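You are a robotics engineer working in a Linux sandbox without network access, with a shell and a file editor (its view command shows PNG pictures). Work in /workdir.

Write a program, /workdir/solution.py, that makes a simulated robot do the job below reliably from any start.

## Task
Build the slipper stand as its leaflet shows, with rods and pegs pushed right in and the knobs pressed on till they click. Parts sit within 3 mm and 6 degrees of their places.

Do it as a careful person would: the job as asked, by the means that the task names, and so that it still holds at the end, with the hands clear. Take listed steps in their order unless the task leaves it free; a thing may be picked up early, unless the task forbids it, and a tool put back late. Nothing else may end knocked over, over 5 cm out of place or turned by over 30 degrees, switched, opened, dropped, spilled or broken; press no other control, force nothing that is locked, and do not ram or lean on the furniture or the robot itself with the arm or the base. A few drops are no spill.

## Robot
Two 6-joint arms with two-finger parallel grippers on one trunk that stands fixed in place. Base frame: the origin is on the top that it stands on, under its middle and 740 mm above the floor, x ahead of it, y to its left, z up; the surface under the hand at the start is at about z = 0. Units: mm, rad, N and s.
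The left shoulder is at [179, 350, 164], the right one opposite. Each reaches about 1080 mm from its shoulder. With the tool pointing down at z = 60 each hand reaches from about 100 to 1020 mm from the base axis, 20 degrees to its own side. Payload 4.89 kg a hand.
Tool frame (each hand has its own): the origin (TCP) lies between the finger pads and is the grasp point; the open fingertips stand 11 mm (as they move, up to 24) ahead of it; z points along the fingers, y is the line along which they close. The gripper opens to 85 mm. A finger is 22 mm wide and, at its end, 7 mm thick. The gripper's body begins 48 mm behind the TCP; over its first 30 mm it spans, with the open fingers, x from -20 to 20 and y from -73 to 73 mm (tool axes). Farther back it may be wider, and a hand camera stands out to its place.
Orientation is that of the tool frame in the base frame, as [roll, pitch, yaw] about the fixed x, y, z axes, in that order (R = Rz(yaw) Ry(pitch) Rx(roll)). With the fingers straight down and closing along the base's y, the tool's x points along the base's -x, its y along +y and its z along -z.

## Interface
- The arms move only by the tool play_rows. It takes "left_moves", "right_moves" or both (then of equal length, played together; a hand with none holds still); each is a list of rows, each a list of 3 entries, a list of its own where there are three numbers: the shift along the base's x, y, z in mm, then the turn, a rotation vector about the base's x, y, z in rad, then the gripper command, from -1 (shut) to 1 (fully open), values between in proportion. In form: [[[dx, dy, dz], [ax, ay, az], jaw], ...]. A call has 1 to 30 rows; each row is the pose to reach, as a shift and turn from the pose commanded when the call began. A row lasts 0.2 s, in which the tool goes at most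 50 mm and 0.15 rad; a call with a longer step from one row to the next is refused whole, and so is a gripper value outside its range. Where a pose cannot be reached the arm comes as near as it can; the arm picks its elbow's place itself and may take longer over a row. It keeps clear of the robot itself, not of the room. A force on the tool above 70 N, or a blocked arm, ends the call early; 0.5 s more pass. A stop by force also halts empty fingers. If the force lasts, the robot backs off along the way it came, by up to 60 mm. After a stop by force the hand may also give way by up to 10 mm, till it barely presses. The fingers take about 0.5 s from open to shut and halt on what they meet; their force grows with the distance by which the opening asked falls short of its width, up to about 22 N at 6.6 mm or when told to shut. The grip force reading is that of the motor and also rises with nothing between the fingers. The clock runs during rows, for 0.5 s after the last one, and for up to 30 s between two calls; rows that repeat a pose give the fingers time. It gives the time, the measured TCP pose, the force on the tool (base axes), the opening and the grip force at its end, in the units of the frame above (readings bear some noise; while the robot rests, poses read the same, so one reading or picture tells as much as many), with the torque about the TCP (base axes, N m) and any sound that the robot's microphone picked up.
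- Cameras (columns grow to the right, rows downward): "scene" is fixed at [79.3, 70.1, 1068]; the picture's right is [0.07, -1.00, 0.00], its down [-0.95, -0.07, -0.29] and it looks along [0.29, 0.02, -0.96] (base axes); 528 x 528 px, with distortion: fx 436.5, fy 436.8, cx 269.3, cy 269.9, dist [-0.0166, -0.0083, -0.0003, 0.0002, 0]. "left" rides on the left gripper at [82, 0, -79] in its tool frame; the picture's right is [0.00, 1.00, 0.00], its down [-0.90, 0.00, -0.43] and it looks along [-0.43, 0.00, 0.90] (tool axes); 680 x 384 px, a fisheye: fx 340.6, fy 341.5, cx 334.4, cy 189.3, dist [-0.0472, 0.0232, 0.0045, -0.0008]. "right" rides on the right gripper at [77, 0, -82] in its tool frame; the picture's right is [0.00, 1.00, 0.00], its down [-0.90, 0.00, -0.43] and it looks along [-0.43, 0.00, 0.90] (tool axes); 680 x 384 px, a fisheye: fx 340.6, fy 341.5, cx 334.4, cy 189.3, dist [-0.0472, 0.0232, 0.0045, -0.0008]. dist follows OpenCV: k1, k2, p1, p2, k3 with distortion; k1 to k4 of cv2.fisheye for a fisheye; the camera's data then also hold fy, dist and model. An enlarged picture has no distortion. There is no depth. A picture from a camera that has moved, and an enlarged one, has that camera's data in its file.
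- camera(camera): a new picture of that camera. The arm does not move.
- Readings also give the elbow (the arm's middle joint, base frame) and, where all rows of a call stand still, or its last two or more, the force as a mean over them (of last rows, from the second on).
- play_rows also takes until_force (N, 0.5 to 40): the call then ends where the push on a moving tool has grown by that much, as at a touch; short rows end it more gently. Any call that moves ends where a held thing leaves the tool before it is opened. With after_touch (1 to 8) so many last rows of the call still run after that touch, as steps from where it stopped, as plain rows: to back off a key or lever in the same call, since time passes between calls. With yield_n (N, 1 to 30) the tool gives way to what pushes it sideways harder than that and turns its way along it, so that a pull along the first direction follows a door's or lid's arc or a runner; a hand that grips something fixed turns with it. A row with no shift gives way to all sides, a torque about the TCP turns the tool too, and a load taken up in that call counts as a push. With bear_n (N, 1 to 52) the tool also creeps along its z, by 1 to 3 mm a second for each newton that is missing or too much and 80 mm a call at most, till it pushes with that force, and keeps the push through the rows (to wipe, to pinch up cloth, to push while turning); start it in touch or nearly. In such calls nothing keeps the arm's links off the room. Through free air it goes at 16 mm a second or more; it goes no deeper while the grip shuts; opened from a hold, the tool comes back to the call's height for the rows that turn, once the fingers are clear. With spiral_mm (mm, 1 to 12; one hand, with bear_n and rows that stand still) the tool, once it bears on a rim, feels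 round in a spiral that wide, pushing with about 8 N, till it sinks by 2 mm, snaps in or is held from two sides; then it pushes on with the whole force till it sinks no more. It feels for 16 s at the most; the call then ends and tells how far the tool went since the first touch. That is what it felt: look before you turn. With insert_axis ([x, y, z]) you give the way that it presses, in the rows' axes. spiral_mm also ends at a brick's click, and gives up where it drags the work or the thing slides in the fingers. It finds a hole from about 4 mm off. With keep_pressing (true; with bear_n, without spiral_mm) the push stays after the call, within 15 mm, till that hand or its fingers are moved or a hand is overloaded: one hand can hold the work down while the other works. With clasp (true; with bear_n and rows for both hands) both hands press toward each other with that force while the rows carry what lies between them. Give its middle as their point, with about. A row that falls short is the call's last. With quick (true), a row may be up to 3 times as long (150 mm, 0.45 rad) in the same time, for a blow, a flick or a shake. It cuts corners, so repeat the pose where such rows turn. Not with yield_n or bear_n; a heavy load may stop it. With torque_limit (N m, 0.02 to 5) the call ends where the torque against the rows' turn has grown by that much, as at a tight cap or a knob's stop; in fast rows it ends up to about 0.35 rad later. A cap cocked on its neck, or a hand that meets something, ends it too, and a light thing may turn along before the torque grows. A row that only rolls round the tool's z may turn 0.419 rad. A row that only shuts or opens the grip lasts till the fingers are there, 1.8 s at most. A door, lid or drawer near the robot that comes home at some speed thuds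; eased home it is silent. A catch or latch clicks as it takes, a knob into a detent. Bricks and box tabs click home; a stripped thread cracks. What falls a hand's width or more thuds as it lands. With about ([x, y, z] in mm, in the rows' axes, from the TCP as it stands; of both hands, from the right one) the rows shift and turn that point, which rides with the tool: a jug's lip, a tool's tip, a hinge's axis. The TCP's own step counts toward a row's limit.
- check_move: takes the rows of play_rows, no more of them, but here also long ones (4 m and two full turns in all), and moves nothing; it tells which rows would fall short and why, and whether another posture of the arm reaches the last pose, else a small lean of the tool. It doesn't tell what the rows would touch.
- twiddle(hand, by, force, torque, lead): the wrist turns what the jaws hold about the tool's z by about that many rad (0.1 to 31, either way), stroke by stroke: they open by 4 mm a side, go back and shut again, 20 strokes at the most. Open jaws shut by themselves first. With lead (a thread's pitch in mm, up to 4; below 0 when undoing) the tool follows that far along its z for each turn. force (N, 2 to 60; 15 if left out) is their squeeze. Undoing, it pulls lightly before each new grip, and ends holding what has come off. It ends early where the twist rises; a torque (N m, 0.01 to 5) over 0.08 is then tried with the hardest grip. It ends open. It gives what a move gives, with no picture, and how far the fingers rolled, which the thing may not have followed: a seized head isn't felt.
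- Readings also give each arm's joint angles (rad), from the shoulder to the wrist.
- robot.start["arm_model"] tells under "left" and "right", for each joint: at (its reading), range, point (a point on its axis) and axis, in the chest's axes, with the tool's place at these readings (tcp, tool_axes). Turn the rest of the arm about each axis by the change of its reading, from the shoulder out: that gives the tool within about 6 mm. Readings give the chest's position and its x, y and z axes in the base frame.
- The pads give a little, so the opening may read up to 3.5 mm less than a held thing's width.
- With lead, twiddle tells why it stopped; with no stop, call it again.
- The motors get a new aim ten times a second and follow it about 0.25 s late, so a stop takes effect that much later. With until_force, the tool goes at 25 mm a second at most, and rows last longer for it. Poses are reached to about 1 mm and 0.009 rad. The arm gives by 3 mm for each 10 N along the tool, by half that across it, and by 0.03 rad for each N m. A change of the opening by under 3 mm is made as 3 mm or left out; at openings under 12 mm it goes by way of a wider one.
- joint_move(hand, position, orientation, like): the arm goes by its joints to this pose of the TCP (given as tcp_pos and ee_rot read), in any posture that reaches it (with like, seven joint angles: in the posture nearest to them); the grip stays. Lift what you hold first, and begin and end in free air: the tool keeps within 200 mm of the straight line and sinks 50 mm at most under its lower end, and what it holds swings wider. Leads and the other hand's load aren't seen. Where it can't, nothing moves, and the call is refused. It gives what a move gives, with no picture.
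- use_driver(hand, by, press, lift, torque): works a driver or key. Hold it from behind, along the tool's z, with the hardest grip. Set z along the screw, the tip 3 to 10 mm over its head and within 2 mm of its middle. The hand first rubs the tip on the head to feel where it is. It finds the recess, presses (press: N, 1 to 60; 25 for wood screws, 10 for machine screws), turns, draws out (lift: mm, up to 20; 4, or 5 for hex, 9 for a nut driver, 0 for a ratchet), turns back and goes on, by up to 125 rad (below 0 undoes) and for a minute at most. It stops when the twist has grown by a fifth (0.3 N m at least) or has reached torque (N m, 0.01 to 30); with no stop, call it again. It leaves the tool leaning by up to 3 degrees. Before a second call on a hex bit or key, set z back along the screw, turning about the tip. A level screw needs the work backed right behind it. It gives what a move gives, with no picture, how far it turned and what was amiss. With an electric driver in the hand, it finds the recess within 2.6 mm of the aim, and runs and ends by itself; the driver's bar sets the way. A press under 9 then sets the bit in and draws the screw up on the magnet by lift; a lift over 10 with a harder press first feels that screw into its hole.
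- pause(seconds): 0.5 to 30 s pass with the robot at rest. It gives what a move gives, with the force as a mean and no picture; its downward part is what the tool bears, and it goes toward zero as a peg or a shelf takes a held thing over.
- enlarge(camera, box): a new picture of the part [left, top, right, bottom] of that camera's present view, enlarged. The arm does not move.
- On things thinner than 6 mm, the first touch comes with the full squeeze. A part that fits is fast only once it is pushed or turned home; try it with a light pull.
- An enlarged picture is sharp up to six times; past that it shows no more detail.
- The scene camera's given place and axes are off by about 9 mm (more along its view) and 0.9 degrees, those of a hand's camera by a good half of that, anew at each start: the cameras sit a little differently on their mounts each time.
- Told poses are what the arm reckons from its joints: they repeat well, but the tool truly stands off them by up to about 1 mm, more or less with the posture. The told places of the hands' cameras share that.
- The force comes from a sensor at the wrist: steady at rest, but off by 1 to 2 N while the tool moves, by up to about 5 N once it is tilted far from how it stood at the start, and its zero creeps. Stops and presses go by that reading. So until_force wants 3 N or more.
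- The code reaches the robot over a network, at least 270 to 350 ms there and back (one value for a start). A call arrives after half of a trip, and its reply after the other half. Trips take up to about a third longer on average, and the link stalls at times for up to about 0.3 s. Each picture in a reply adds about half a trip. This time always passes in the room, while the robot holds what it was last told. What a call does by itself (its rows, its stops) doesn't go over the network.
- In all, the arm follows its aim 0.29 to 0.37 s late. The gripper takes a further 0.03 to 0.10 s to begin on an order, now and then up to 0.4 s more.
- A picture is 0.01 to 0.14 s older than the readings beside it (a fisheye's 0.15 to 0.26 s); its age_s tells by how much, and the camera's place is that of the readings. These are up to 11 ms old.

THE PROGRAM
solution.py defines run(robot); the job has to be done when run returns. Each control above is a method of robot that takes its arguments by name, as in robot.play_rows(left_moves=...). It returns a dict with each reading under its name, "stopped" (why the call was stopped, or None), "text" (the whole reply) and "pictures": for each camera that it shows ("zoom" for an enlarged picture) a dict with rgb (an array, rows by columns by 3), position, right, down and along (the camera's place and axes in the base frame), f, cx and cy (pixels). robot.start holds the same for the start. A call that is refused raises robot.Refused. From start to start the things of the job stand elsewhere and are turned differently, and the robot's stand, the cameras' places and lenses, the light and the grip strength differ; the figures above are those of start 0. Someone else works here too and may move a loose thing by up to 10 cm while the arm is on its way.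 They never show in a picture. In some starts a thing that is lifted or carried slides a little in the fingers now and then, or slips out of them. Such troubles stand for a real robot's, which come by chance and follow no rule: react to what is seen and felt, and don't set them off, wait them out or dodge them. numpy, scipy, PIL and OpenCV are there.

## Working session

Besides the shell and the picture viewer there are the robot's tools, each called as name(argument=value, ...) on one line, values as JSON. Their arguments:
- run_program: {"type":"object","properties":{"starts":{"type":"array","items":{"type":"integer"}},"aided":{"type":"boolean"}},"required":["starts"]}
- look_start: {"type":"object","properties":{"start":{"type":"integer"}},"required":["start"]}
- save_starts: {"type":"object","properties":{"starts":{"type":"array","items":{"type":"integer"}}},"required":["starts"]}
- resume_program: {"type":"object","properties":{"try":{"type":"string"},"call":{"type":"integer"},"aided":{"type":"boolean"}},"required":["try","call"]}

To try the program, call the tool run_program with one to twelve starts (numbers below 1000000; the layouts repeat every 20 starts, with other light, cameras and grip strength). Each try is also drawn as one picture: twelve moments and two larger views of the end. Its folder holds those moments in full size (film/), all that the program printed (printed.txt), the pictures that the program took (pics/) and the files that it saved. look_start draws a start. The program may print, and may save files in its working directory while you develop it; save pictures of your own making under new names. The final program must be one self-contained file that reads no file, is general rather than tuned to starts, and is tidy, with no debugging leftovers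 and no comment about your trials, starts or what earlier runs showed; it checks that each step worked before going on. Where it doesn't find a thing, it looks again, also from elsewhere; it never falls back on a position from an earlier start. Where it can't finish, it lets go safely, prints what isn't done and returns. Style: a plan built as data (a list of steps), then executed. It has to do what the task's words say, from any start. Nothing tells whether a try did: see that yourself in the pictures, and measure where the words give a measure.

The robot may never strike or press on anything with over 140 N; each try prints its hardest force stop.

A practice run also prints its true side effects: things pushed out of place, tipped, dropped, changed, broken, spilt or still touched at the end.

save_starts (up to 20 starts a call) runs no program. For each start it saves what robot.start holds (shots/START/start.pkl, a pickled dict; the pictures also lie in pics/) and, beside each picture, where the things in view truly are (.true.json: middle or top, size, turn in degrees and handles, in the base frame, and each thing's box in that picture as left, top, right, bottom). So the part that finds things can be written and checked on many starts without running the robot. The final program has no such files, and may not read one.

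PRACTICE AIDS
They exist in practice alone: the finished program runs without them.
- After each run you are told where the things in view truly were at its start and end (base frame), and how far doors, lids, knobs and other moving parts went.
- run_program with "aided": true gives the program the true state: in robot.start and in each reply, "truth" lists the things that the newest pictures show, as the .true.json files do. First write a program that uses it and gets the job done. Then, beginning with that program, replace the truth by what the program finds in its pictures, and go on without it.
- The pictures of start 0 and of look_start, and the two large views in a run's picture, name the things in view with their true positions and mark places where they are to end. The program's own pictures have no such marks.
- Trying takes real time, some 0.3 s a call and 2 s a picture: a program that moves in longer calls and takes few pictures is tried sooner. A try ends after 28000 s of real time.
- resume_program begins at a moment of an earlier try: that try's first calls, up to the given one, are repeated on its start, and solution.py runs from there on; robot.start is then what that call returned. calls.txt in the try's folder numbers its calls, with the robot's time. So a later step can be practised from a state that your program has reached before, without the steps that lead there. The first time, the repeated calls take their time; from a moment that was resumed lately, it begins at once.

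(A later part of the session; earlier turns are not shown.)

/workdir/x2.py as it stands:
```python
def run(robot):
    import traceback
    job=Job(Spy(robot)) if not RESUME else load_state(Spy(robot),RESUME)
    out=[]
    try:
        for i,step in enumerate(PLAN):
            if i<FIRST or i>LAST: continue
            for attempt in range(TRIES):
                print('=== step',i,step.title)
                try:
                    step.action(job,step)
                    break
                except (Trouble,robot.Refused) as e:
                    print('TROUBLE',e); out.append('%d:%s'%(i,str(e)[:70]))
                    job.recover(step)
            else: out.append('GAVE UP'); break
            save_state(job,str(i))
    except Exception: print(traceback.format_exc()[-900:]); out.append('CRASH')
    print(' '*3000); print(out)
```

run_program(starts=[4,5,6,7,9,10,11,12,13,15])

```text
start 4: the program ran to its end; ended at 763 s after 450 calls; force stops 0; side effects: none; picture: runs/027_start4/film.png
truly, at the start (base frame, mm): slipper stand base middle [307.0, -22.0, 12.0], turned -56.0 degrees; heel plate middle [433.0, 231.0, 20.0], turned -91.0 degrees; cross rail middle [399.0, -338.0, 20.0], turned -91.0 degrees; slipper sign middle [470.0, -280.0, 22.0], turned -91.0 degrees; side board middle [432.0, 403.0, 86.0], turned -91.0 degrees; brass rod middle [289.0, -338.0, 22.0], turned -1.0 degrees; locking peg middle [308.0, 214.0, 22.0], turned 179.0 degrees; side board middle [430.0, 343.0, 86.0], turned -91.0 degrees; brass rod middle [334.0, -339.0, 22.0], turned -1.0 degrees; locking peg middle [468.0, -420.0, 22.0], turned -173.0 degrees; rod knob middle [312.0, 376.0, 22.0], turned -1.0 degrees; rod knob middle [311.0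, 306.0, 22.0], turned -1.0 degrees; slipper stand leaflet middle [610.0, -28.0, 133.0], turned -91.0 degrees; rod tray middle [381.0, -338.0, 10.0], turned -91.0 degrees; board tray middle [394.0, 292.0, 11.0], turned -91.0 degrees; blue plug middle [571.0, -747.0, 8.0], turned -90.0 degrees
truly, at the end (base frame, mm): slipper stand base middle [406.0, -18.0, 12.0], turned -93.0 degrees; heel plate middle [406.0, -18.0, 33.0], turned -93.0 degrees; cross rail middle [407.0, -18.0, 141.0], turned -92.0 degrees; slipper sign middle [407.0, -18.0, 155.0], turned -92.0 degrees; side board middle [410.0, 63.0, 88.0], turned -93.0 degrees; brass rod middle [460.0, -23.0, 115.0], turned -2.0 degrees; locking peg middle [410.0, 72.0, 152.0], turned -1.0 degrees; side board middle [403.0, -99.0, 88.0], turned -92.0 degrees; brass rod middle [352.0, -19.0, 115.0], turned -3.0 degrees; locking peg middle [403.0, -108.0, 152.0], turned 177.0 degrees; rod knob middle [357.0, 84.0, 115.0], turned -2.0 degrees; rod knob middle [465.0, 79.0, 115.0], turned -2.0 degrees; board tray middle [394.0, 292.0, 11.0], turned -91.0 degrees; rod tray middle [381.0, -338.0, 10.0], turned -91.0 degrees; slipper stand leaflet middle [610.0, -28.0, 133.0], turned -91.0 degrees
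                                                                                                                                                                                                                                                                                                                                                                                                                                                                                                                                                                                                                                                                                                                                                                                                                                                                                                                                                                                                                                                                                                                                                                                                                                                                                                                                                                                                                                                                                                                                                                                                                                                                                                                                                                                                                                                                                                                                                                                                                                                                                                                                                                                                                                                                                                                                                                                                                                                                                                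                                                                                                
[]

start 5: the program ran to its end; ended at 1018 s after 593 calls; force stops 0; side effects: none; picture: runs/027_start5/film.png
truly, at the start (base frame, mm): slipper stand base middle [220.0, 78.0, 12.0], turned -74.0 degrees; heel plate middle [381.0, 322.0, 20.0], turned -93.0 degrees; cross rail middle [340.0, -333.0, 19.0], turned -92.0 degrees; slipper sign middle [398.0, -190.0, 22.0], turned -93.0 degrees; side board middle [387.0, 494.0, 86.0], turned -94.0 degrees; brass rod middle [214.0, -241.0, 22.0], turned -3.0 degrees; locking peg middle [255.0, 310.0, 22.0], turned 177.0 degrees; side board middle [383.0, 435.0, 86.0], turned -93.0 degrees; brass rod middle [259.0, -243.0, 22.0], turned -3.0 degrees; locking peg middle [390.0, -329.0, 22.0], turned -175.0 degrees; rod knob middle [266.0, 472.0, 22.0], turned -3.0 degrees; rod knob middle [262.0, 403.0, 22.0], turned -3.0 degrees; slipper stand leaflet middle [547.0, 57.0, 133.0], turned -93.0 degrees; board tray middle [345.0, 385.0, 11.0], turned -94.0 degrees; rod tray middle [307.0, -244.0, 10.0], turned -93.0 degrees
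truly, at the end (base frame, mm): slipper stand base middle [340.0, 70.0, 12.0], turned -96.0 degrees; heel plate middle [339.0, 70.0, 33.0], turned -95.0 degrees; cross rail middle [340.0, 70.0, 141.0], turned -96.0 degrees; slipper sign middle [340.0, 71.0, 155.0], turned -96.0 degrees; side board middle [348.0, 150.0, 88.0], turned -96.0 degrees; brass rod middle [393.0, 62.0, 115.0], turned 174.0 degrees; locking peg middle [349.0, 160.0, 152.0], turned -5.0 degrees; side board middle [332.0, -11.0, 88.0], turned -95.0 degrees; brass rod middle [286.0, 72.0, 115.0], turned 174.0 degrees; locking peg middle [331.0, -20.0, 152.0], turned 175.0 degrees; rod knob middle [296.0, 174.0, 115.0], turned 174.0 degrees; rod knob middle [403.0, 164.0, 115.0], turned -4.0 degrees; board tray middle [341.0, 385.0, 11.0], turned -93.0 degrees; rod tray middle [307.0, -244.0, 10.0], turned -93.0 degrees; slipper stand leaflet middle [547.0, 57.0, 133.0], turned -93.0 degrees
                                                                                                                                                                                                                                                                                                                                                                                                                                                                                                                                                                                                                                                                                                                                                                                                                                                                                                                                                                                                                                                                                                                                                                                                                                                                                                                                                                                                                                                                           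                                                                                                                                                                                                                                                                                                                                                                                                                                                                                                                                                                                                                                                                                                                                                                                                                                                                                                                                                                                                                                      
['4:the rod does not go in', '7:the knob does not go in', '8:a side board leans']

start 6: the program ran to its end; ended at 959 s after 588 calls; force stops 0; side effects: none; picture: runs/027_start6/film.png
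truly, at the start (base frame, mm): slipper stand base middle [220.0, 102.0, 12.0], turned 12.0 degrees; heel plate middle [402.0, 344.0, 20.0], turned -92.0 degrees; cross rail middle [355.0, -225.0, 20.0], turned -92.0 degrees; slipper sign middle [427.0, -168.0, 22.0], turned -92.0 degrees; side board middle [404.0, 516.0, 86.0], turned -93.0 degrees; brass rod middle [244.0, -222.0, 22.0], turned -2.0 degrees; locking peg middle [276.0, 329.0, 22.0], turned 178.0 degrees; side board middle [401.0, 456.0, 86.0], turned -92.0 degrees; brass rod middle [289.0, -224.0, 22.0], turned -2.0 degrees; locking peg middle [421.0, -307.0, 22.0], turned -174.0 degrees; rod knob middle [284.0, 492.0, 22.0], turned -2.0 degrees; rod knob middle [281.0, 422.0, 22.0], turned -2.0 degrees; rod tray middle [337.0, -224.0, 10.0], turned -92.0 degrees; slipper stand leaflet middle [572.0, 81.0, 133.0], turned -92.0 degrees; board tray middle [364.0, 406.0, 11.0], turned -93.0 degrees
truly, at the end (base frame, mm): slipper stand base middle [370.0, 82.0, 12.0], turned -95.0 degrees; heel plate middle [371.0, 81.0, 33.0], turned -96.0 degrees; cross rail middle [371.0, 82.0, 141.0], turned -95.0 degrees; slipper sign middle [428.0, -168.0, 22.0], turned -92.0 degrees; side board middle [378.0, 163.0, 88.0], turned -95.0 degrees; brass rod middle [423.0, 75.0, 115.0], turned -5.0 degrees; locking peg middle [274.0, 330.0, 22.0], turned -2.0 degrees; side board middle [362.0, 2.0, 88.0], turned -96.0 degrees; brass rod middle [315.0, 86.0, 115.0], turned -5.0 degrees; locking peg middle [539.0, -310.0, 7.0], turned 22.0 degrees; rod knob middle [325.0, 188.0, 115.0], turned -5.0 degrees; rod knob middle [433.0, 177.0, 115.0], turned -5.0 degrees; board tray middle [363.0, 406.0, 11.0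], turned -93.0 degrees; rod tray middle [337.0, -224.0, 10.0], turned -92.0 degrees; slipper stand leaflet middle [572.0, 81.0, 133.0], turned -92.0 degrees
                                                                                                                                                                                                                                                                                                                                                                                                                                                                                                                                                                                                                                                                                                                                                                                                                                                                                                                                                                                                                                                                                                                                                                                                                                                                                                                                                                                                                                                                                                                                                                                                                                                                                                                                                                                                                                                                                                                                                                                                                                                                                                                                                                                                                                                                                                                                  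                                    
['4:the rod does not go in', '5:the rod is stuck', '5:the rod does not go in', '10:the right hand was stopped: stopped in row 5 (right hand): the held th', '10:no peg is to be seen', '10:no peg is to be seen', 'GAVE UP']

start 7: the program ran to its end; ended at 878 s after 518 calls; force stops 0; side effects: none; picture: runs/027_start7/film.png
truly, at the start (base frame, mm): slipper stand base middle [276.0, 97.0, 12.0], turned 156.0 degrees; heel plate middle [378.0, 348.0, 20.0], turned -89.0 degrees; cross rail middle [366.0, -223.0, 20.0], turned -89.0 degrees; slipper sign middle [435.0, -162.0, 22.0], turned -89.0 degrees; side board middle [370.0, 519.0, 86.0], turned -89.0 degrees; brass rod middle [256.0, -227.0, 22.0], turned 1.0 degrees; locking peg middle [253.0, 325.0, 22.0], turned -178.0 degrees; side board middle [371.0, 459.0, 86.0], turned -89.0 degrees; brass rod middle [301.0, -226.0, 22.0], turned 1.0 degrees; locking peg middle [438.0, -301.0, 22.0], turned -171.0 degrees; rod knob middle [251.0, 488.0, 22.0], turned 1.0 degrees; rod knob middle [253.0, 418.0, 22.0], turned 1.0 degrees; slipper stand leaflet middle [564.0, 96.0, 133.0], turned -89.0 degrees; rod tray middle [348.0, -223.0, 10.0], turned -89.0 degrees; board tray middle [337.0, 407.0, 11.0], turned -89.0 degrees
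truly, at the end (base frame, mm): slipper stand base middle [361.0, 92.0, 12.0], turned -89.0 degrees; heel plate middle [361.0, 93.0, 33.0], turned -89.0 degrees; cross rail middle [361.0, 91.0, 141.0], turned -89.0 degrees; slipper sign middle [361.0, 91.0, 155.0], turned -89.0 degrees; side board middle [359.0, 173.0, 88.0], turned -89.0 degrees; brass rod middle [414.0, 90.0, 115.0], turned -178.0 degrees; locking peg middle [358.0, 182.0, 152.0], turned -177.0 degrees; side board middle [363.0, 11.0, 88.0], turned -89.0 degrees; brass rod middle [307.0, 88.0, 115.0], turned 2.0 degrees; locking peg middle [364.0, 1.0, 152.0], turned -178.0 degrees; rod knob middle [304.0, 191.0, 115.0], turned 4.0 degrees; rod knob middle [411.0, 193.0, 115.0], turned -179.0 degrees; board tray middle [337.0, 407.0, 11.0], turned -89.0 degrees; rod tray middle [348.0, -223.0, 10.0], turned -89.0 degrees; slipper stand leaflet middle [564.0, 96.0, 133.0], turned -89.0 degrees
                                                                                                                                                                                                                                                                                                                                                                                                                                                                                                                                                                                                                                                                                                                                                                                                                                                                                                                                                                                                                                                                                                                                                                                                                                                                                                                                                                                                                                                                            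                                                                                                                                                                                                                                                                                                                                                                                                                                                                                                                                                                                                                                                                                                                                                                                                                                                                                                                                                                                                                                                                                         
['6:the knob does not go in']

start 9: the program ran to its end; ended at 855 s after 519 calls; force stops 0; side effects: none; picture: runs/027_start9/film.png
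truly, at the start (base frame, mm): slipper stand base middle [225.0, 122.0, 12.0], turned -42.0 degrees; heel plate middle [342.0, 364.0, 20.0], turned -91.0 degrees; cross rail middle [314.0, -206.0, 20.0], turned -91.0 degrees; slipper sign middle [384.0, -147.0, 22.0], turned -91.0 degrees; side board middle [339.0, 536.0, 86.0], turned -91.0 degrees; brass rod middle [203.0, -207.0, 22.0], turned -1.0 degrees; locking peg middle [217.0, 345.0, 22.0], turned 180.0 degrees; side board middle [338.0, 476.0, 86.0], turned -91.0 degrees; brass rod middle [248.0, -207.0, 22.0], turned -1.0 degrees; locking peg middle [383.0, -287.0, 22.0], turned -172.0 degrees; rod knob middle [220.0, 508.0, 22.0], turned 0.0 degrees; rod knob middle [219.0, 438.0, 22.0], turned 0.0 degrees; slipper stand leaflet middle [521.0, 107.0, 133.0], turned -91.0 degrees; board tray middle [303.0, 424.0, 11.0], turned -91.0 degrees; rod tray middle [296.0, -206.0, 10.0], turned -91.0 degrees
truly, at the end (base frame, mm): slipper stand base middle [315.0, 106.0, 12.0], turned -91.0 degrees; heel plate middle [315.0, 107.0, 33.0], turned -91.0 degrees; cross rail middle [315.0, 105.0, 141.0], turned -91.0 degrees; slipper sign middle [316.0, 105.0, 155.0], turned -91.0 degrees; side board middle [317.0, 187.0, 88.0], turned -91.0 degrees; brass rod middle [369.0, 102.0, 115.0], turned 179.0 degrees; locking peg middle [316.0, 195.0, 152.0], turned 179.0 degrees; side board middle [314.0, 25.0, 88.0], turned -91.0 degrees; brass rod middle [261.0, 104.0, 115.0], turned 179.0 degrees; locking peg middle [313.0, 15.0, 152.0], turned 179.0 degrees; rod knob middle [263.0, 207.0, 115.0], turned 179.0 degrees; rod knob middle [371.0, 205.0, 115.0], turned 179.0 degrees; board tray middle [295.0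, 424.0, 11.0], turned -91.0 degrees; rod tray middle [296.0, -206.0, 10.0], turned -91.0 degrees; slipper stand leaflet middle [521.0, 107.0, 133.0], turned -91.0 degrees
                                                                                                                                                                                                                                                                                                                                                                                                                                                                                                                                                                                                                                                                                                                                                                                                                                                                                                                                                                                                                                                                                                                                                                                                                                                                                                                                                                                                                                                                                                                                                                                                                                                                                                                                                                                                                                                                                                                                                                                                                                                                                                                                                                                                                                                                                                                    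                                                                                                                                                                                                                                             
['11:the peg is not in the hand']

start 10: the program ran to its end; ended at 848 s after 497 calls; force stops 0; side effects: none; picture: runs/027_start10/film.png
truly, at the start (base frame, mm): slipper stand base middle [364.0, 156.0, 12.0], turned -84.0 degrees; heel plate middle [409.0, 391.0, 20.0], turned -90.0 degrees; cross rail middle [389.0, -179.0, 20.0], turned -90.0 degrees; slipper sign middle [458.0, -119.0, 22.0], turned -90.0 degrees; side board middle [404.0, 563.0, 86.0], turned -90.0 degrees; brass rod middle [278.0, -181.0, 22.0], turned 0.0 degrees; locking peg middle [284.0, 371.0, 22.0], turned -179.0 degrees; side board middle [404.0, 503.0, 86.0], turned -90.0 degrees; brass rod middle [323.0, -181.0, 22.0], turned 0.0 degrees; locking peg middle [459.0, -259.0, 22.0], turned -172.0 degrees; rod knob middle [285.0, 534.0, 22.0], turned 0.0 degrees; rod knob middle [285.0, 464.0, 22.0], turned 1.0 degrees; slipper stand leaflet middle [592.0, 137.0, 133.0], turned -90.0 degrees; rod tray middle [370.0, -179.0, 10.0], turned -90.0 degrees; board tray middle [369.0, 451.0, 11.0], turned -90.0 degrees
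truly, at the end (base frame, mm): slipper stand base middle [375.0, 138.0, 12.0], turned -86.0 degrees; heel plate middle [375.0, 138.0, 33.0], turned -86.0 degrees; cross rail middle [376.0, 138.0, 141.0], turned -86.0 degrees; slipper sign middle [377.0, 138.0, 155.0], turned -86.0 degrees; side board middle [370.0, 219.0, 88.0], turned -86.0 degrees; brass rod middle [429.0, 139.0, 115.0], turned 4.0 degrees; locking peg middle [369.0, 228.0, 152.0], turned 4.0 degrees; side board middle [381.0, 57.0, 88.0], turned -86.0 degrees; brass rod middle [322.0, 132.0, 115.0], turned 4.0 degrees; locking peg middle [381.0, 49.0, 152.0], turned -176.0 degrees; rod knob middle [315.0, 235.0, 115.0], turned 4.0 degrees; rod knob middle [422.0, 241.0, 115.0], turned -177.0 degrees; board tray middle [369.0, 451.0, 11.0], turned -90.0 degrees; rod tray middle [371.0, -179.0, 10.0], turned -90.0 degrees
                                                                                                                                                                                                                                                                                                                                                                                                                                                                                                                                                                                                                                                                                                                                                                                                                                                                                                                                                                                                                                                                                                                                                                                                                                                                                                                                                                                                                                                                                                                                                    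                                                                                                                                                                                                                                                                                                                                                                                                                                                                                                                                                                                                                                                                                                                                                                                                                                                                                                                                                                                                                                            
[]

start 11: the program ran to its end; ended at 779 s after 453 calls; force stops 0; side effects: none; picture: runs/027_start11/film.png
truly, at the start (base frame, mm): slipper stand base middle [233.0, 54.0, 12.0], turned -134.0 degrees; heel plate middle [423.0, 324.0, 20.0], turned -90.0 degrees; cross rail middle [398.0, -246.0, 20.0], turned -90.0 degrees; slipper sign middle [469.0, -187.0, 22.0], turned -90.0 degrees; side board middle [419.0, 496.0, 86.0], turned -90.0 degrees; brass rod middle [288.0, -248.0, 22.0], turned 0.0 degrees; locking peg middle [298.0, 304.0, 22.0], turned -180.0 degrees; side board middle [419.0, 436.0, 86.0], turned -90.0 degrees; brass rod middle [333.0, -248.0, 22.0], turned 0.0 degrees; locking peg middle [468.0, -327.0, 22.0], turned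 -172.0 degrees; rod knob middle [300.0, 467.0, 22.0], turned 0.0 degrees; rod knob middle [300.0, 397.0, 22.0], turned 0.0 degrees; slipper stand leaflet middle [604.0, 68.0, 133.0], turned -90.0 degrees; board tray middle [383.0, 384.0, 11.0], turned -90.0 degrees; rod tray middle [380.0, -246.0, 10.0], turned -90.0 degrees
truly, at the end (base frame, mm): slipper stand base middle [396.0, 61.0, 12.0], turned -89.0 degrees; heel plate middle [395.0, 60.0, 33.0], turned -89.0 degrees; cross rail middle [396.0, 60.0, 141.0], turned -89.0 degrees; slipper sign middle [396.0, 60.0, 155.0], turned -89.0 degrees; side board middle [394.0, 142.0, 88.0], turned -89.0 degrees; brass rod middle [450.0, 59.0, 115.0], turned 1.0 degrees; locking peg middle [394.0, 150.0, 152.0], turned 1.0 degrees; side board middle [397.0, -21.0, 88.0], turned -89.0 degrees; brass rod middle [342.0, 57.0, 115.0], turned 1.0 degrees; locking peg middle [398.0, -30.0, 152.0], turned -178.0 degrees; rod knob middle [340.0, 159.0, 115.0], turned 1.0 degrees; rod knob middle [449.0, 162.0, 115.0], turned 1.0 degrees; board tray middle [384.0, 384.0, 11.0], turned -90.0 degrees; rod tray middle [380.0, -246.0, 10.0], turned -90.0 degrees
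                                                                                                                                                                                                                                                                                                                                                                                                                                                                                                                                                                                                                                                                                                                                                                                                                                                                                                                                                                                                                                                                                                                                                                                                                                                                                                                                                                                                                                                                                                                                                                                                                                                                                                                                                                                                                                                                                                                                                                                                                                                                                                                                                                                                                                                                                                                                                                                                                                                                                                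                                                                                                
[]

start 12: the program ran to its end; ended at 483 s after 212 calls; force stops 0; side effects: stand side0 is still touched; picture: runs/027_start12/film.png
truly, at the start (base frame, mm): slipper stand base middle [242.0, -7.0, 12.0], turned -43.0 degrees; heel plate middle [409.0, 260.0, 20.0], turned -86.0 degrees; cross rail middle [427.0, -310.0, 20.0], turned -86.0 degrees; slipper sign middle [493.0, -246.0, 22.0], turned -86.0 degrees; side board middle [392.0, 431.0, 86.0], turned -86.0 degrees; brass rod middle [317.0, -321.0, 22.0], turned 4.0 degrees; locking peg middle [286.0, 231.0, 22.0], turned -175.0 degrees; side board middle [396.0, 371.0, 86.0], turned -86.0 degrees; brass rod middle [362.0, -317.0, 22.0], turned 4.0 degrees; locking peg middle [503.0, -385.0, 22.0], turned -168.0 degrees; rod knob middle [276.0, 393.0, 22.0], turned 4.0 degrees; rod knob middle [280.0, 323.0, 22.0], turned 4.0 degrees; rod tray middle [409.0, -312.0, 10.0], turned -86.0 degrees; blue plug middle [571.0, -697.0, 8.0], turned -90.0 degrees; board tray middle [365.0, 317.0, 11.0], turned -86.0 degrees
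truly, at the end (base frame, mm): slipper stand base middle [401.0, 2.0, 12.0], turned -85.0 degrees; heel plate middle [398.0, 35.0, 38.0], turned -86.0 degrees; cross rail middle [427.0, -310.0, 20.0], turned -86.0 degrees; slipper sign middle [493.0, -246.0, 22.0], turned -86.0 degrees; side board middle [401.0, 82.0, 134.0], turned -87.0 degrees; brass rod middle [317.0, -321.0, 22.0], turned 4.0 degrees; locking peg middle [286.0, 231.0, 22.0], turned -176.0 degrees; side board middle [407.0, -78.0, 88.0], turned -85.0 degrees; brass rod middle [362.0, -317.0, 22.0], turned 4.0 degrees; locking peg middle [503.0, -385.0, 22.0], turned -168.0 degrees; rod knob middle [276.0, 393.0, 22.0], turned 4.0 degrees; rod knob middle [280.0, 323.0, 22.0], turned 4.0 degrees; slipper stand leaflet middle [609.0, 18.0, 133.0], turned -86.0 degrees; board tray middle [365.0, 317.0, 11.0], turned -86.0 degrees; rod tray middle [409.0, -312.0, 10.0], turned -86.0 degrees
                                                                                                                                                                                                                                                                                                                                                                                                                                                                                                                                                                                                                                                                                                                                                                                                                                                                                                                                                                                                                                                                                                                                                                                                                                                                                                                                                                                                                                                                               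                                                                                                                                                                                                                                                                                                                                                                                                                                                                                                                                                                                                                                                                                                                                                                                                                                                                                                                                                                                               
['3:the side board does not go in', '3:the side board does not go in', '3:the side board does not go in', 'GAVE UP']

start 13: the program ran to its end; ended at 706 s after 397 calls; force stops 0; side effects: none; picture: runs/027_start13/film.png
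truly, at the start (base frame, mm): slipper stand base middle [296.0, 48.0, 12.0], turned -94.0 degrees; heel plate middle [365.0, 274.0, 20.0], turned -90.0 degrees; cross rail middle [344.0, -296.0, 20.0], turned -90.0 degrees; slipper sign middle [414.0, -236.0, 22.0], turned -90.0 degrees; side board middle [359.0, 446.0, 86.0], turned -90.0 degrees; brass rod middle [234.0, -299.0, 22.0], turned 0.0 degrees; locking peg middle [240.0, 254.0, 22.0], turned -179.0 degrees; side board middle [360.0, 386.0, 86.0], turned -90.0 degrees; brass rod middle [279.0, -299.0, 22.0], turned 0.0 degrees; locking peg middle [415.0, -376.0, 22.0], turned -172.0 degrees; rod knob middle [241.0, 416.0, 22.0], turned 0.0 degrees; rod knob middle [241.0, 346.0, 22.0], turned 1.0 degrees; slipper stand leaflet middle [548.0, 20.0, 133.0], turned -90.0 degrees; rod tray middle [326.0, -296.0, 10.0], turned -90.0 degrees; board tray middle [325.0, 334.0, 11.0], turned -90.0 degrees; blue plug middle [521.0, -697.0, 8.0], turned -90.0 degrees
truly, at the end (base frame, mm): slipper stand base middle [341.0, 20.0, 12.0], turned -90.0 degrees; heel plate middle [342.0, 20.0, 33.0], turned -90.0 degrees; cross rail middle [342.0, 20.0, 141.0], turned -90.0 degrees; slipper sign middle [414.0, -236.0, 22.0], turned -90.0 degrees; side board middle [341.0, 101.0, 88.0], turned -90.0 degrees; brass rod middle [394.0, 18.0, 115.0], turned 180.0 degrees; locking peg middle [235.0, 253.0, 22.0], turned 0.0 degrees; side board middle [341.0, -61.0, 88.0], turned -90.0 degrees; brass rod middle [287.0, 18.0, 115.0], turned 0.0 degrees; locking peg middle [336.0, -201.0, 12.0], turned 157.0 degrees; rod knob middle [287.0, 121.0, 115.0], turned 180.0 degrees; rod knob middle [395.0, 121.0, 115.0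], turned 180.0 degrees; rod tray middle [326.0, -296.0, 10.0], turned -90.0 degrees; slipper stand leaflet middle [548.0, 20.0, 133.0], turned -90.0 degrees; board tray middle [320.0, 334.0, 11.0], turned -90.0 degrees
                                                                                                                                                                                                                                                                                                                                                                                                                                                                                                                                                                                                                                                                                                                                                                                                                                                                                                                                                                                                                                                                                                                                                                                                                                                                                                                                                                                                                                                                                                                                                                                                                                                                                                                                                                                                                                                                                                                                                                                                                                                                                                                                                                                                                                                                    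                                                                                                                                                                  
['10:the right hand was stopped: stopped in row 11 (right hand): the held t', '10:the peg is not where it was', '10:the peg is not where it was', 'GAVE UP']

start 15: the program ran to its end; ended at 787 s after 458 calls; force stops 0; side effects: none; picture: runs/027_start15/film.png
truly, at the start (base frame, mm): slipper stand base middle [257.0, 113.0, 12.0], turned -99.0 degrees; heel plate middle [392.0, 375.0, 20.0], turned -92.0 degrees; cross rail middle [353.0, -195.0, 20.0], turned -92.0 degrees; slipper sign middle [425.0, -137.0, 22.0], turned -92.0 degrees; side board middle [392.0, 547.0, 86.0], turned -92.0 degrees; brass rod middle [243.0, -194.0, 22.0], turned -2.0 degrees; locking peg middle [266.0, 358.0, 22.0], turned 179.0 degrees; side board middle [390.0, 487.0, 86.0], turned -92.0 degrees; brass rod middle [288.0, -195.0, 22.0], turned -2.0 degrees; locking peg middle [421.0, -277.0, 22.0], turned -173.0 degrees; rod knob middle [272.0, 521.0, 22.0], turned -1.0 degrees; rod knob middle [270.0, 451.0, 22.0], turned -1.0 degrees; slipper stand leaflet middle [566.0, 114.0, 133.0], turned -92.0 degrees; rod tray middle [335.0, -194.0, 10.0], turned -92.0 degrees; board tray middle [353.0, 436.0, 11.0], turned -92.0 degrees
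truly, at the end (base frame, mm): slipper stand base middle [357.0, 117.0, 12.0], turned -89.0 degrees; heel plate middle [356.0, 117.0, 33.0], turned -89.0 degrees; cross rail middle [356.0, 116.0, 141.0], turned -89.0 degrees; slipper sign middle [355.0, 116.0, 155.0], turned -89.0 degrees; side board middle [354.0, 198.0, 88.0], turned -89.0 degrees; brass rod middle [410.0, 116.0, 115.0], turned 1.0 degrees; locking peg middle [354.0, 206.0, 152.0], turned 1.0 degrees; side board middle [358.0, 36.0, 88.0], turned -89.0 degrees; brass rod middle [302.0, 113.0, 115.0], turned 1.0 degrees; locking peg middle [358.0, 26.0, 152.0], turned 1.0 degrees; rod knob middle [299.0, 216.0, 115.0], turned 1.0 degrees; rod knob middle [407.0, 219.0, 115.0], turned 177.0 degrees; board tray middle [354.0, 436.0, 11.0], turned -92.0 degrees; rod tray middle [335.0, -194.0, 10.0], turned -92.0 degrees; slipper stand leaflet middle [566.0, 114.0, 133.0], turned -92.0 degrees
                                                                                                                                                                                                                                                                                                                                                                                                                                                                                                                                                                                                                                                                                                                                                                                                                                                                                                                                                                                                                                                                                                                                                                                                                                                                                                                                                                                                                                                                              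                                                                                                                                                                                                                                                                                                                                                                                                                                                                                                                                                                                                                                                                                                                                                                                                                                                                                                                                                                                                                                                                                                                  
[]
```

```bash
cd /workdir; cat > s.sh <<'E'
#!/bin/bash
# s.sh run step [from] [count] : compact log of a step
awk "/=== step $2 /{f=1} /STATE $2 /{f=0} f" /workdir/runs/$1/printed.txt | sed -E 's/M \[[^]]*\]//; s/\{.until_force.: ([0-9]+)\}/uf\1/; s/stopped in row ([0-9]+) \([a-z]+ hand\)/row\1/; s/  +/ /g' | grep -vE "${X:-^$}" | cut -c1-${W:-150} | tail -n +${3:-1} | head -${4:-40}
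E
chmod +x s.sh; ./s.sh 027_start12 1 8 32; echo; W=220 ./s.sh 027_start6 10 4 14; echo; W=220 ./s.sh 027_start13 10 9 18
```

```text
 fit060 PLATE (410.5 257.8 5.0|y-85.9 p0.0 r-0.0) 0.55
 #71 l n1 [409.4, 260.4, 66.3] F [0.0, 0.2, 0.1] w 40.0 
 #72 l n6 uf5 [409.6, 260.4, 38.2] F [0.0, 0.0, 0.0] w 40.0 
 #73 l n3 [410.0, 260.5, 38.7] F [1.4, 0.0, 1.7] w 9.9 
width 9.9 force [1.4 0. 1.7]
 #74 l n3 [409.6, 260.2, 68.0] F [0.3, -0.3, -1.6] w 9.9 
width 9.9 force [ 0.1 0.1 -1.7] [-0.04 0.01 -0.02]
 #76 l n14 [401.3, 3.5, 88.0] F [0.1, -0.1, -1.0] w 9.9 
 fit061 PLATE~ (403.1 2.0 53.8|y-85.3 p-0.2 r0.2) 0.43
 fit062 PLATE (403.7 -2.9 53.6|y-85.1 p2.6 r0.2) 0.66
load (4.7 0.7 34.5|y-0.2 p-2.5 r179.9) 0.66
 fit063 BASE~ (401.6 0.8 0.1|y-85.2 p-0.0 r-0.0) 1.00
 #78 l n2 [400.7, 9.9, 67.7] F [0.2, 0.4, -1.2] w 9.9 
 fit064 PLATE~ (402.9 1.7 34.2|y-85.1 p-0.4 r0.1) 0.31
 fit065 PLATE (402.4 -1.0 44.4|y-85.3 p-0.5 r0.0) 0.94
load (8.1 1.4 23.8|y-0.1 p-1.7 r179.8) 0.94
 fit066 BASE~ (401.7 0.7 0.0|y-85.2 p-0.0 r-0.0) 0.98
 #80 l n3 uf5 [400.5, 10.9, 61.4] F [0.2, 0.3, -1.7] w 9.9 row3: TOUCH
lined (1.5 -0.9 37.9|y-0.1 p-0.7 r-0.2) [ 1.5 -0.92 37.92]
 #81 l n4 uf5 [401.0, 10.7, 59.9] F [0.4, 0.7, -1.7] w 9.9 row2: TOUCH
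part (1.7 -0.4 36.4|y-0.1 p-0.7 r-0.2) 18.4
 #82 l n5 {'bear_n': 10, 'spiral_mm': 3} [400.6, 10.6, 53.7] F [-1.4, 0.4, 0.0] w 9.9 the left tool went since the first touch: [-0.4, 0.1, -3.4] / ro
spiral (1.1 -0.9 30.0|y-0.1 p1.1 r-0.4) 12.0
 #83 l n2 uf15 [400.6, 10.7, 60.0] F [0.0, 0.0, -1.4] w 9.9 
 fit067 PLATE~ (402.6 -0.4 36.5|y-85.5 p1.2 r-0.1) 0.34
 fit068 PLATE (403.1 0.3 25.5|y-85.7 p5.3 r-0.1) 0.70
load (8.1 0.8 34.6|y0.2 p-5.8 r179.8) 0.7
 fit069 BASE~ (402.0 0.6 0.0|y-85.3 p-0.0 r0.0) 0.91
 #86 l n2 [400.5, 14.7, 66.8] F [0.3, 0.6, -1.6] w 9.9 
 fit070 PLATE~ (403.5 1.3 33.6|y-85.4 p-0.1 r0.2) 0.62
 fit071 PLATE (403.5 0.2 19.0|y-85.8 p1.3 r0.2) 0.72
load (7.8 0.8 49.0|y0.6 p-6.9 r179.8) 0.72

lean 0 372
 #568 r n14 [420.7, -329.6, 175.2] F [-0.2, -0.1, 1.2] w 30.0 
 fit344 PEG (421.2 -307.2 22.5|y-92.5 p-0.0 r0.0) 0.91
 #570 r n2 [419.9, -326.9, 90.1] F [-0.2, -0.2, 0.0] w 30.0 
 fit345 PEG (421.1 -307.3 22.8|y-92.5 p0.0 r0.0) 0.94
 #572 r n1 [420.1, -327.0, 73.9] F [0.1, -0.8, 0.6] w 30.0 
 #573 r n6 uf5 [420.4, -326.9, 45.0] F [-0.1, -0.5, 0.6] w 30.0 
 #574 r n3 [420.4, -326.9, 45.0] F [0.4, -0.1, 1.0] w 14.8 
width 14.8 force [ 0.4 -0.1 1. ]
 #575 r n3 [420.0, -326.9, 74.8] F [0.1, -0.7, 0.3] w 14.8 
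width 14.8 force [-0.2 -0.7 0.3] [ 0.09 -0.02 0.02]
 #577 r n12 [414.2, -305.6, 229.9] F [0.0, -1.6, -0.1] w 0.0 heard: thud / row5: the held thing left the tool; the commanded pose is now the measured one
TROUBLE the right hand was stopped: row5: the held thing left the tool; the commanded pose is now the measured one
=== step 10 right peg

 #369 r n1 [414.2, -394.6, 72.9] F [0.0, 1.0, 0.5] w 30.4 
 #370 r n6 uf5 [413.5, -394.7, 44.5] F [-0.5, 0.7, 0.9] w 30.4 
 #371 r n3 [413.7, -394.7, 44.6] F [-0.7, 0.8, 0.7] w 14.4 
width 14.4 force [-0.7 0.8 0.7]
 #372 r n3 [413.6, -394.7, 74.8] F [0.1, 0.8, -0.3] w 14.4 
width 14.4 force [-0.2 0.5 -0.2] [-0.08 -0.03 -0.02]
 #374 r n12 [340.9, -146.7, 209.4] F [-0.5, 0.6, 0.3] w 0.0 heard: thud / row11: the held thing left the tool; the commanded pose is now the measured one
TROUBLE the right hand was stopped: row11: the held thing left the tool; the commanded pose is now the measured one
 #377 r n3 [340.9, -146.8, 209.4] F [-0.4, 0.4, 0.3] w 8.0 
 #378 r n4 uf15 [340.9, -146.7, 229.7] F [-0.7, 0.8, -0.4] w 8.0 
=== step 10 right peg
 #380 r n16 [398.9, -298.4, 422.6] F [-0.3, 0.7, 0.2] w 8.0 
found peg [(0.74, '(334.5 -202.0 22.3|y68.8 p0.0 r0.0)')]
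lean 0 368
 #383 r n16 [341.4, -183.4, 174.9] F [0.0, 0.2, 0.6] w 30.0 
 fit174 PEG (336.5 -199.0 22.1|y66.7 p-0.0 r0.0) 0.39
TROUBLE the peg is not where it was
 #387 r n3 [341.4, -183.3, 175.1] F [-0.4, 0.3, 0.5] w 38.0 
```

```bash
cd /workdir && wc -l src/*.py x2.py dbg.py && cat src/a_geom.py src/b_shape.py src/c_fit.py
```

```text
   58 src/a_geom.py
   82 src/b_shape.py
  148 src/c_fit.py
  146 src/d_parts.py
  189 src/e_hand.py
  610 src/f_job.py
   19 x2.py
   46 dbg.py
 1298 total
import itertools
from dataclasses import dataclass
from typing import Callable

import cv2
import numpy as np
from scipy.optimize import least_squares
from scipy.spatial.transform import Rotation

# ---------------------------------------------------------------- frames (mm, 4x4 matrices)


def frame(x=0.0, y=0.0, z=0.0, yaw=0.0, pitch=0.0, roll=0.0):
    """A frame from its origin and its turns about z, y and x in degrees."""
    T = np.eye(4)
    T[:3, :3] = Rotation.from_euler("ZYX", [yaw, pitch, roll], degrees=True).as_matrix()
    T[:3, 3] = x, y, z
    return T


def twist(d):
    """A frame from a shift and a rotation vector."""
    T = np.eye(4)
    T[:3, :3] = Rotation.from_rotvec(d[3:6]).as_matrix()
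    T[:3, 3] = d[:3]
    return T


def untwist(T):
    return np.r_[T[:3, 3], Rotation.from_matrix(T[:3, :3]).as_rotvec()]


def shifted(T, d):
    T = T.copy()
    T[:3, 3] += d
    return T


def apply(T, points):
    return np.asarray(points, float) @ T[:3, :3].T + T[:3, 3]


def heading(T):
    return np.degrees(np.arctan2(T[1, 0], T[0, 0]))


def wrap(angle, period=360.0):
    return (angle + period / 2) % period - period / 2


def unit(v):
    return v / (np.linalg.norm(v, axis=-1, keepdims=True) + 1e-12)


inv = np.linalg.inv
norm = np.linalg.norm
UP = np.array([0.0, 0.0, 1.0])

# ---------------------------------------------------------------- shapes


class Shape:
    """The edges by which a thing is recognised, and convex solids that hide what lies behind."""

    def __init__(self, step=8.0):
        self.step = step
        self.points, self.tangents = np.zeros((0, 3)), np.zeros((0, 3))
        self.tubes, self.solids, self.corners = [], [], np.zeros((0, 3))

    def _add(self, points, tangents):
        self.points = np.vstack([self.points, points])
        self.tangents = np.vstack([self.tangents, np.broadcast_to(tangents, points.shape)])

    def line(self, a, b):
        a, b = np.array(a, float), np.array(b, float)
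        n = max(2, round(norm(b - a) / self.step))
        self._add(a + np.outer((np.arange(n) + 1) / (n + 1), b - a), unit(b - a))
        return self

    def loop(self, corners):
        for a, b in zip(corners, corners[1:] + corners[:1]):
            self.line(a, b)
        return self

    def rim(self, x, half_x, half_y, z):
        """A level rectangle."""
        return self.loop([(x + i * half_x, j * half_y, z) for i, j in ((-1, -1), (1, -1), (1, 1), (-1, 1))])

    def ring(self, x, y, z, radius):
        """A circle about an axis along x."""
        a = np.arange(12) * np.pi / 6
        self._add(np.c_[0 * a + x, y + radius * np.cos(a), z + radius * np.sin(a)],
                  np.c_[0 * a, -np.sin(a), np.cos(a)])
        return self

    def solid(self, low, high):
        self.solids.append((np.vstack([np.eye(3), -np.eye(3)]), np.r_[high, np.negative(low)] - 0.25))
        self.corners = np.vstack([self.corners, list(itertools.product(*zip(low, high)))])
        return self

    def block(self, half_x, half_y, z0, z1, top=True, foot=True):
        for z in [z1] * top + [z0] * foot:
            self.rim(0, half_x, half_y, z)
        for i, j in itertools.product((-1, 1), repeat=2):
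            self.line((i * half_x, j * half_y, z0), (i * half_x, j * half_y, z1))
        return self.solid((-half_x, -half_y, z0), (half_x, half_y, z1))

    def tube(self, x0, x1, radius):
        """A cylinder on the x axis."""
        self.tubes.append((x0, x1, radius))
        a = np.arange(12) * np.pi / 6
        normals = np.vstack([np.c_[0 * a, np.cos(a), np.sin(a)], [1, 0, 0], [-1, 0, 0]])
        self.solids.append((normals, np.r_[0 * a + 0.93 * radius, x1 - 0.2, -x0 - 0.2]))
        self.corners = np.vstack([self.corners, list(itertools.product((x0, x1), *[(-radius, radius)] * 2))])
        return self

    def outline(self, eye):
        """Points on the edges and their directions, for an eye given in the thing's frame."""
        points, tangents = [self.points], [self.tangents]
        for x0, x1, radius in self.tubes:
            n = max(4, round((x1 - x0) / self.step))
            x = x0 + (x1 - x0) * (np.arange(n) + 0.5) / n
            aside = np.arccos(min(1.0, radius / norm(eye[1:])))
            for a in np.arctan2(eye[2], eye[1]) + np.array([-aside, aside]):
                points.append(np.c_[x, 0 * x + radius * np.cos(a), 0 * x + radius * np.sin(a)])
                tangents.append(np.tile([1.0, 0, 0], (n, 1)))
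        return np.vstack(points), np.vstack(tangents)

    def hides(self, pose, points, eye):
        """Which of the points the thing at this pose hides from the eye."""
        local = inv(pose)
        start, end = apply(local, points), apply(local, eye)
        hidden = np.zeros(len(points), bool)
        for normals, offsets in self.solids:
            rate = (end - start) @ normals.T + 1e-9
            t = (offsets - start @ normals.T) / rate
            hidden |= np.where(rate < 0, t, 0).max(1).clip(0) < np.where(rate > 0, t, 1).min(1).clip(None, 1)
        return hidden


# ---------------------------------------------------------------- pictures and pose fitting


class View:
    """A picture with its camera's frame, and the things that stand in the way."""

    def __init__(self, picture):
        self.rgb = picture["rgb"]
        self.pose = np.eye(4)
        self.pose[:3, :3] = Rotation.from_matrix(
            np.column_stack([picture[k] for k in ("right", "down", "along")])).as_matrix()
        self.pose[:3, 3] = picture["position"]
        self.f = np.array([picture["f"], picture.get("fy", picture["f"])])
        self.centre = np.array([picture["cx"], picture["cy"]])
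        self.fisheye = picture["dist"] if picture.get("model") == "fisheye" else None
        self.blockers = []
        self.tones = cv2.GaussianBlur(self.rgb.astype(np.float32), (0, 0), 1.0) + 25

    @property
    def eye(self):
        return self.pose[:3, 3]

    def project(self, points):
        p = apply(inv(self.pose), points)
        if self.fisheye is None:
            return self.centre + self.f * p[..., :2] / p[..., 2:].clip(1e-3)
        angle = np.arctan2(norm(p[..., :2], axis=-1), p[..., 2]).clip(0, 1.4)
        angle = angle * (1 + sum(k * angle ** (2 * i + 2) for i, k in enumerate(self.fisheye)))
        return self.centre + self.f * unit(p[..., :2]) * angle[..., None]

    def shows(self, points, extra=()):
        uv = self.project(points)
        seen = ((uv > 4) & (uv < np.array(self.rgb.shape[1::-1]) - 5)).all(1)
        for shape, pose in self.blockers + list(extra):
            seen &= ~shape.hides(pose, points, self.eye)
        return seen

    def sample(self, image, uv):
        uv = uv.astype(np.float32)
        return cv2.remap(image, uv[..., 0], uv[..., 1], cv2.INTER_LINEAR, borderMode=cv2.BORDER_REPLICATE)


def size_of(change):
    """The size of a change of colour, with hue counting for more than lightness."""
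    grey = change.mean(-1, keepdims=True)
    return np.sqrt(grey[..., 0] ** 2 + 2 * ((change - grey) ** 2).sum(-1))


class Edges:
    """Contrast across a thing's expected edges in one view, and how a change of pose moves them."""
    PITCH = 0.1

    def __init__(self, view, shape, pose, reach):
        points, tangents = shape.outline(apply(inv(pose), view.eye))
        world, along = apply(pose, points), tangents @ pose[:3, :3].T
        rays = unit(world - view.eye)
        seen = view.shows(world, [(shape, pose)]) & (norm(np.cross(rays, along), axis=1) > 0.25)
        self.points, self.world, along, rays = points[seen], world[seen], along[seen], rays[seen]
        self.across = unit(np.cross(rays, along))
        self.by_pose = self.lever(pose)
        self.offsets = np.arange(-round(reach / self.PITCH), round(reach / self.PITCH) + 1) * self.PITCH
        self.contrast = self.slope = np.zeros((len(self.world), len(self.offsets)))
        if not len(self.world):
            return
        uv = view.project(self.world)
        du, dv = view.project(self.world + self.across) - uv, view.project(self.world + along) - uv
        line = uv[:, None] + self.offsets[:, None] * du[:, None]
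        pixel = unit(du)[:, None]
        spans = np.linspace(-0.2, 0.2, 5) * shape.step
        ahead, behind = (sum(view.sample(view.tones, line + s * dv[:, None] + side * pixel) for s in spans)
                         for side in (1, -1))
        self.contrast = size_of(np.log(ahead / behind))
        self.slope = size_of(ahead - behind)
        self.pixel = 1 / np.median(norm(du, axis=1))

    def lever(self, pose):
        """Movement across each edge per shift and turn in the axes of this frame."""
        normal = self.across @ pose[:3, :3]
        return np.c_[normal, np.cross(apply(inv(pose), self.world), normal)]

    def support(self, blur):
        """Evidence for an edge at each offset, from 0 to 1, spread out by `blur` mm."""
        floor = np.median(self.contrast, axis=1, keepdims=True)
        c = (self.contrast - floor).clip(0)
        size = 2 * round(blur / self.PITCH / 2) + 1
        c = cv2.dilate((c / (c + 0.05)).astype(np.float32), np.ones((1, size), np.uint8))
        return cv2.blur(c, (size, 1))

    def nearest(self, width):
        """Offset and weight of the most likely edge near each expected one."""
        c, slope = self.contrast, self.slope
        peak = np.zeros(c.shape, bool)
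        peak[:, 1:-1] = (slope[:, 1:-1] >= slope[:, :-2]) & (slope[:, 1:-1] > slope[:, 2:])
        k = (peak * c * np.exp(-0.5 * (self.offsets / width) ** 2)).argmax(1)
        rows = np.arange(len(c))
        strength = (c[rows, k] * peak[rows, k] - 0.015).clip(0)
        return self.offsets[k], strength / (strength + 0.03) / (1 + (self.offsets[k] / width * 2) ** 2) ** 2


def search(edges, spread, blur):
    """The change of pose, within about three times the spread, that most edges support."""
    support = np.vstack([e.support(blur) for e in edges])
    lever = np.vstack([e.by_pose for e in edges]) / Edges.PITCH
    rows, middle = np.arange(len(support)), support.shape[1] // 2
    random = np.random.default_rng(0)
    best = np.zeros((1, 6))
    for scale, count in ((1.3, 3000), (0.4, 1500), (0.15, 800), (0.06, 500)):
        tried = np.vstack([best, best[np.arange(count) % len(best)] + random.normal(size=(count, 6)) * spread * scale])
        k = (tried @ lever.T + middle + 0.5).astype(int).clip(0, 2 * middle)
        score = support[rows, k].mean(1) - 0.002 * ((tried / spread) ** 2).sum(1)
        best = tried[np.argsort(-score)[:25]]
    return best[0]


def fit(shape, guess, views, spread, nearby=False):
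    """Pose of a thing near a guess, and the share of its visible edges that were found there.

    The spread is the doubt in the guess: mm along and degrees about the thing's own axes."""
    spread = np.r_[spread[:3], np.radians(spread[3:])]
    reach = 2.5 * np.sqrt((spread[:3] ** 2).sum() + (norm(shape.corners, axis=1).max() * spread[3:].max()) ** 2)
    pose, share = guess, 0.0
    for stage in range(2 * nearby, 7):
        span = (reach, reach / 3, 1.0)[min(stage, 2)] + 2.0
        edges = [e for e in (Edges(v, shape, pose, span) for v in views) if len(e.world)]
        if sum(len(e.world) for e in edges) < 8:
            return guess, 0.0
        if stage < 2:
            pose = pose @ twist(search(edges, spread / (1, 3)[stage], span / 12))
            continue
        width = max(0.8 if stage < 4 else 0.5, 1.5 * edges[0].pixel)
        offset, weight = np.hstack([e.nearest(width) for e in edges])
        lever = np.vstack([e.by_pose for e in edges])
        prior = (0.4 / spread) ** 2
        pose = pose @ twist(np.linalg.solve(lever.T * weight @ lever + np.diag(prior),
                                            lever.T * weight @ offset - prior * untwist(inv(guess) @ pose)))
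        share = float(np.mean(weight > 0.1))
    return pose, share


def follow(shape, pose, views, spread):
    """As fit, for a thing that has most likely stayed where it was."""
    stayed = fit(shape, pose, views, np.minimum(spread, 1.5), nearby=True)
    if stayed[1] > 0.85:
        return stayed
    moved = fit(shape, pose, views, spread)
    return moved if moved[1] > stayed[1] + 0.08 else stayed
```

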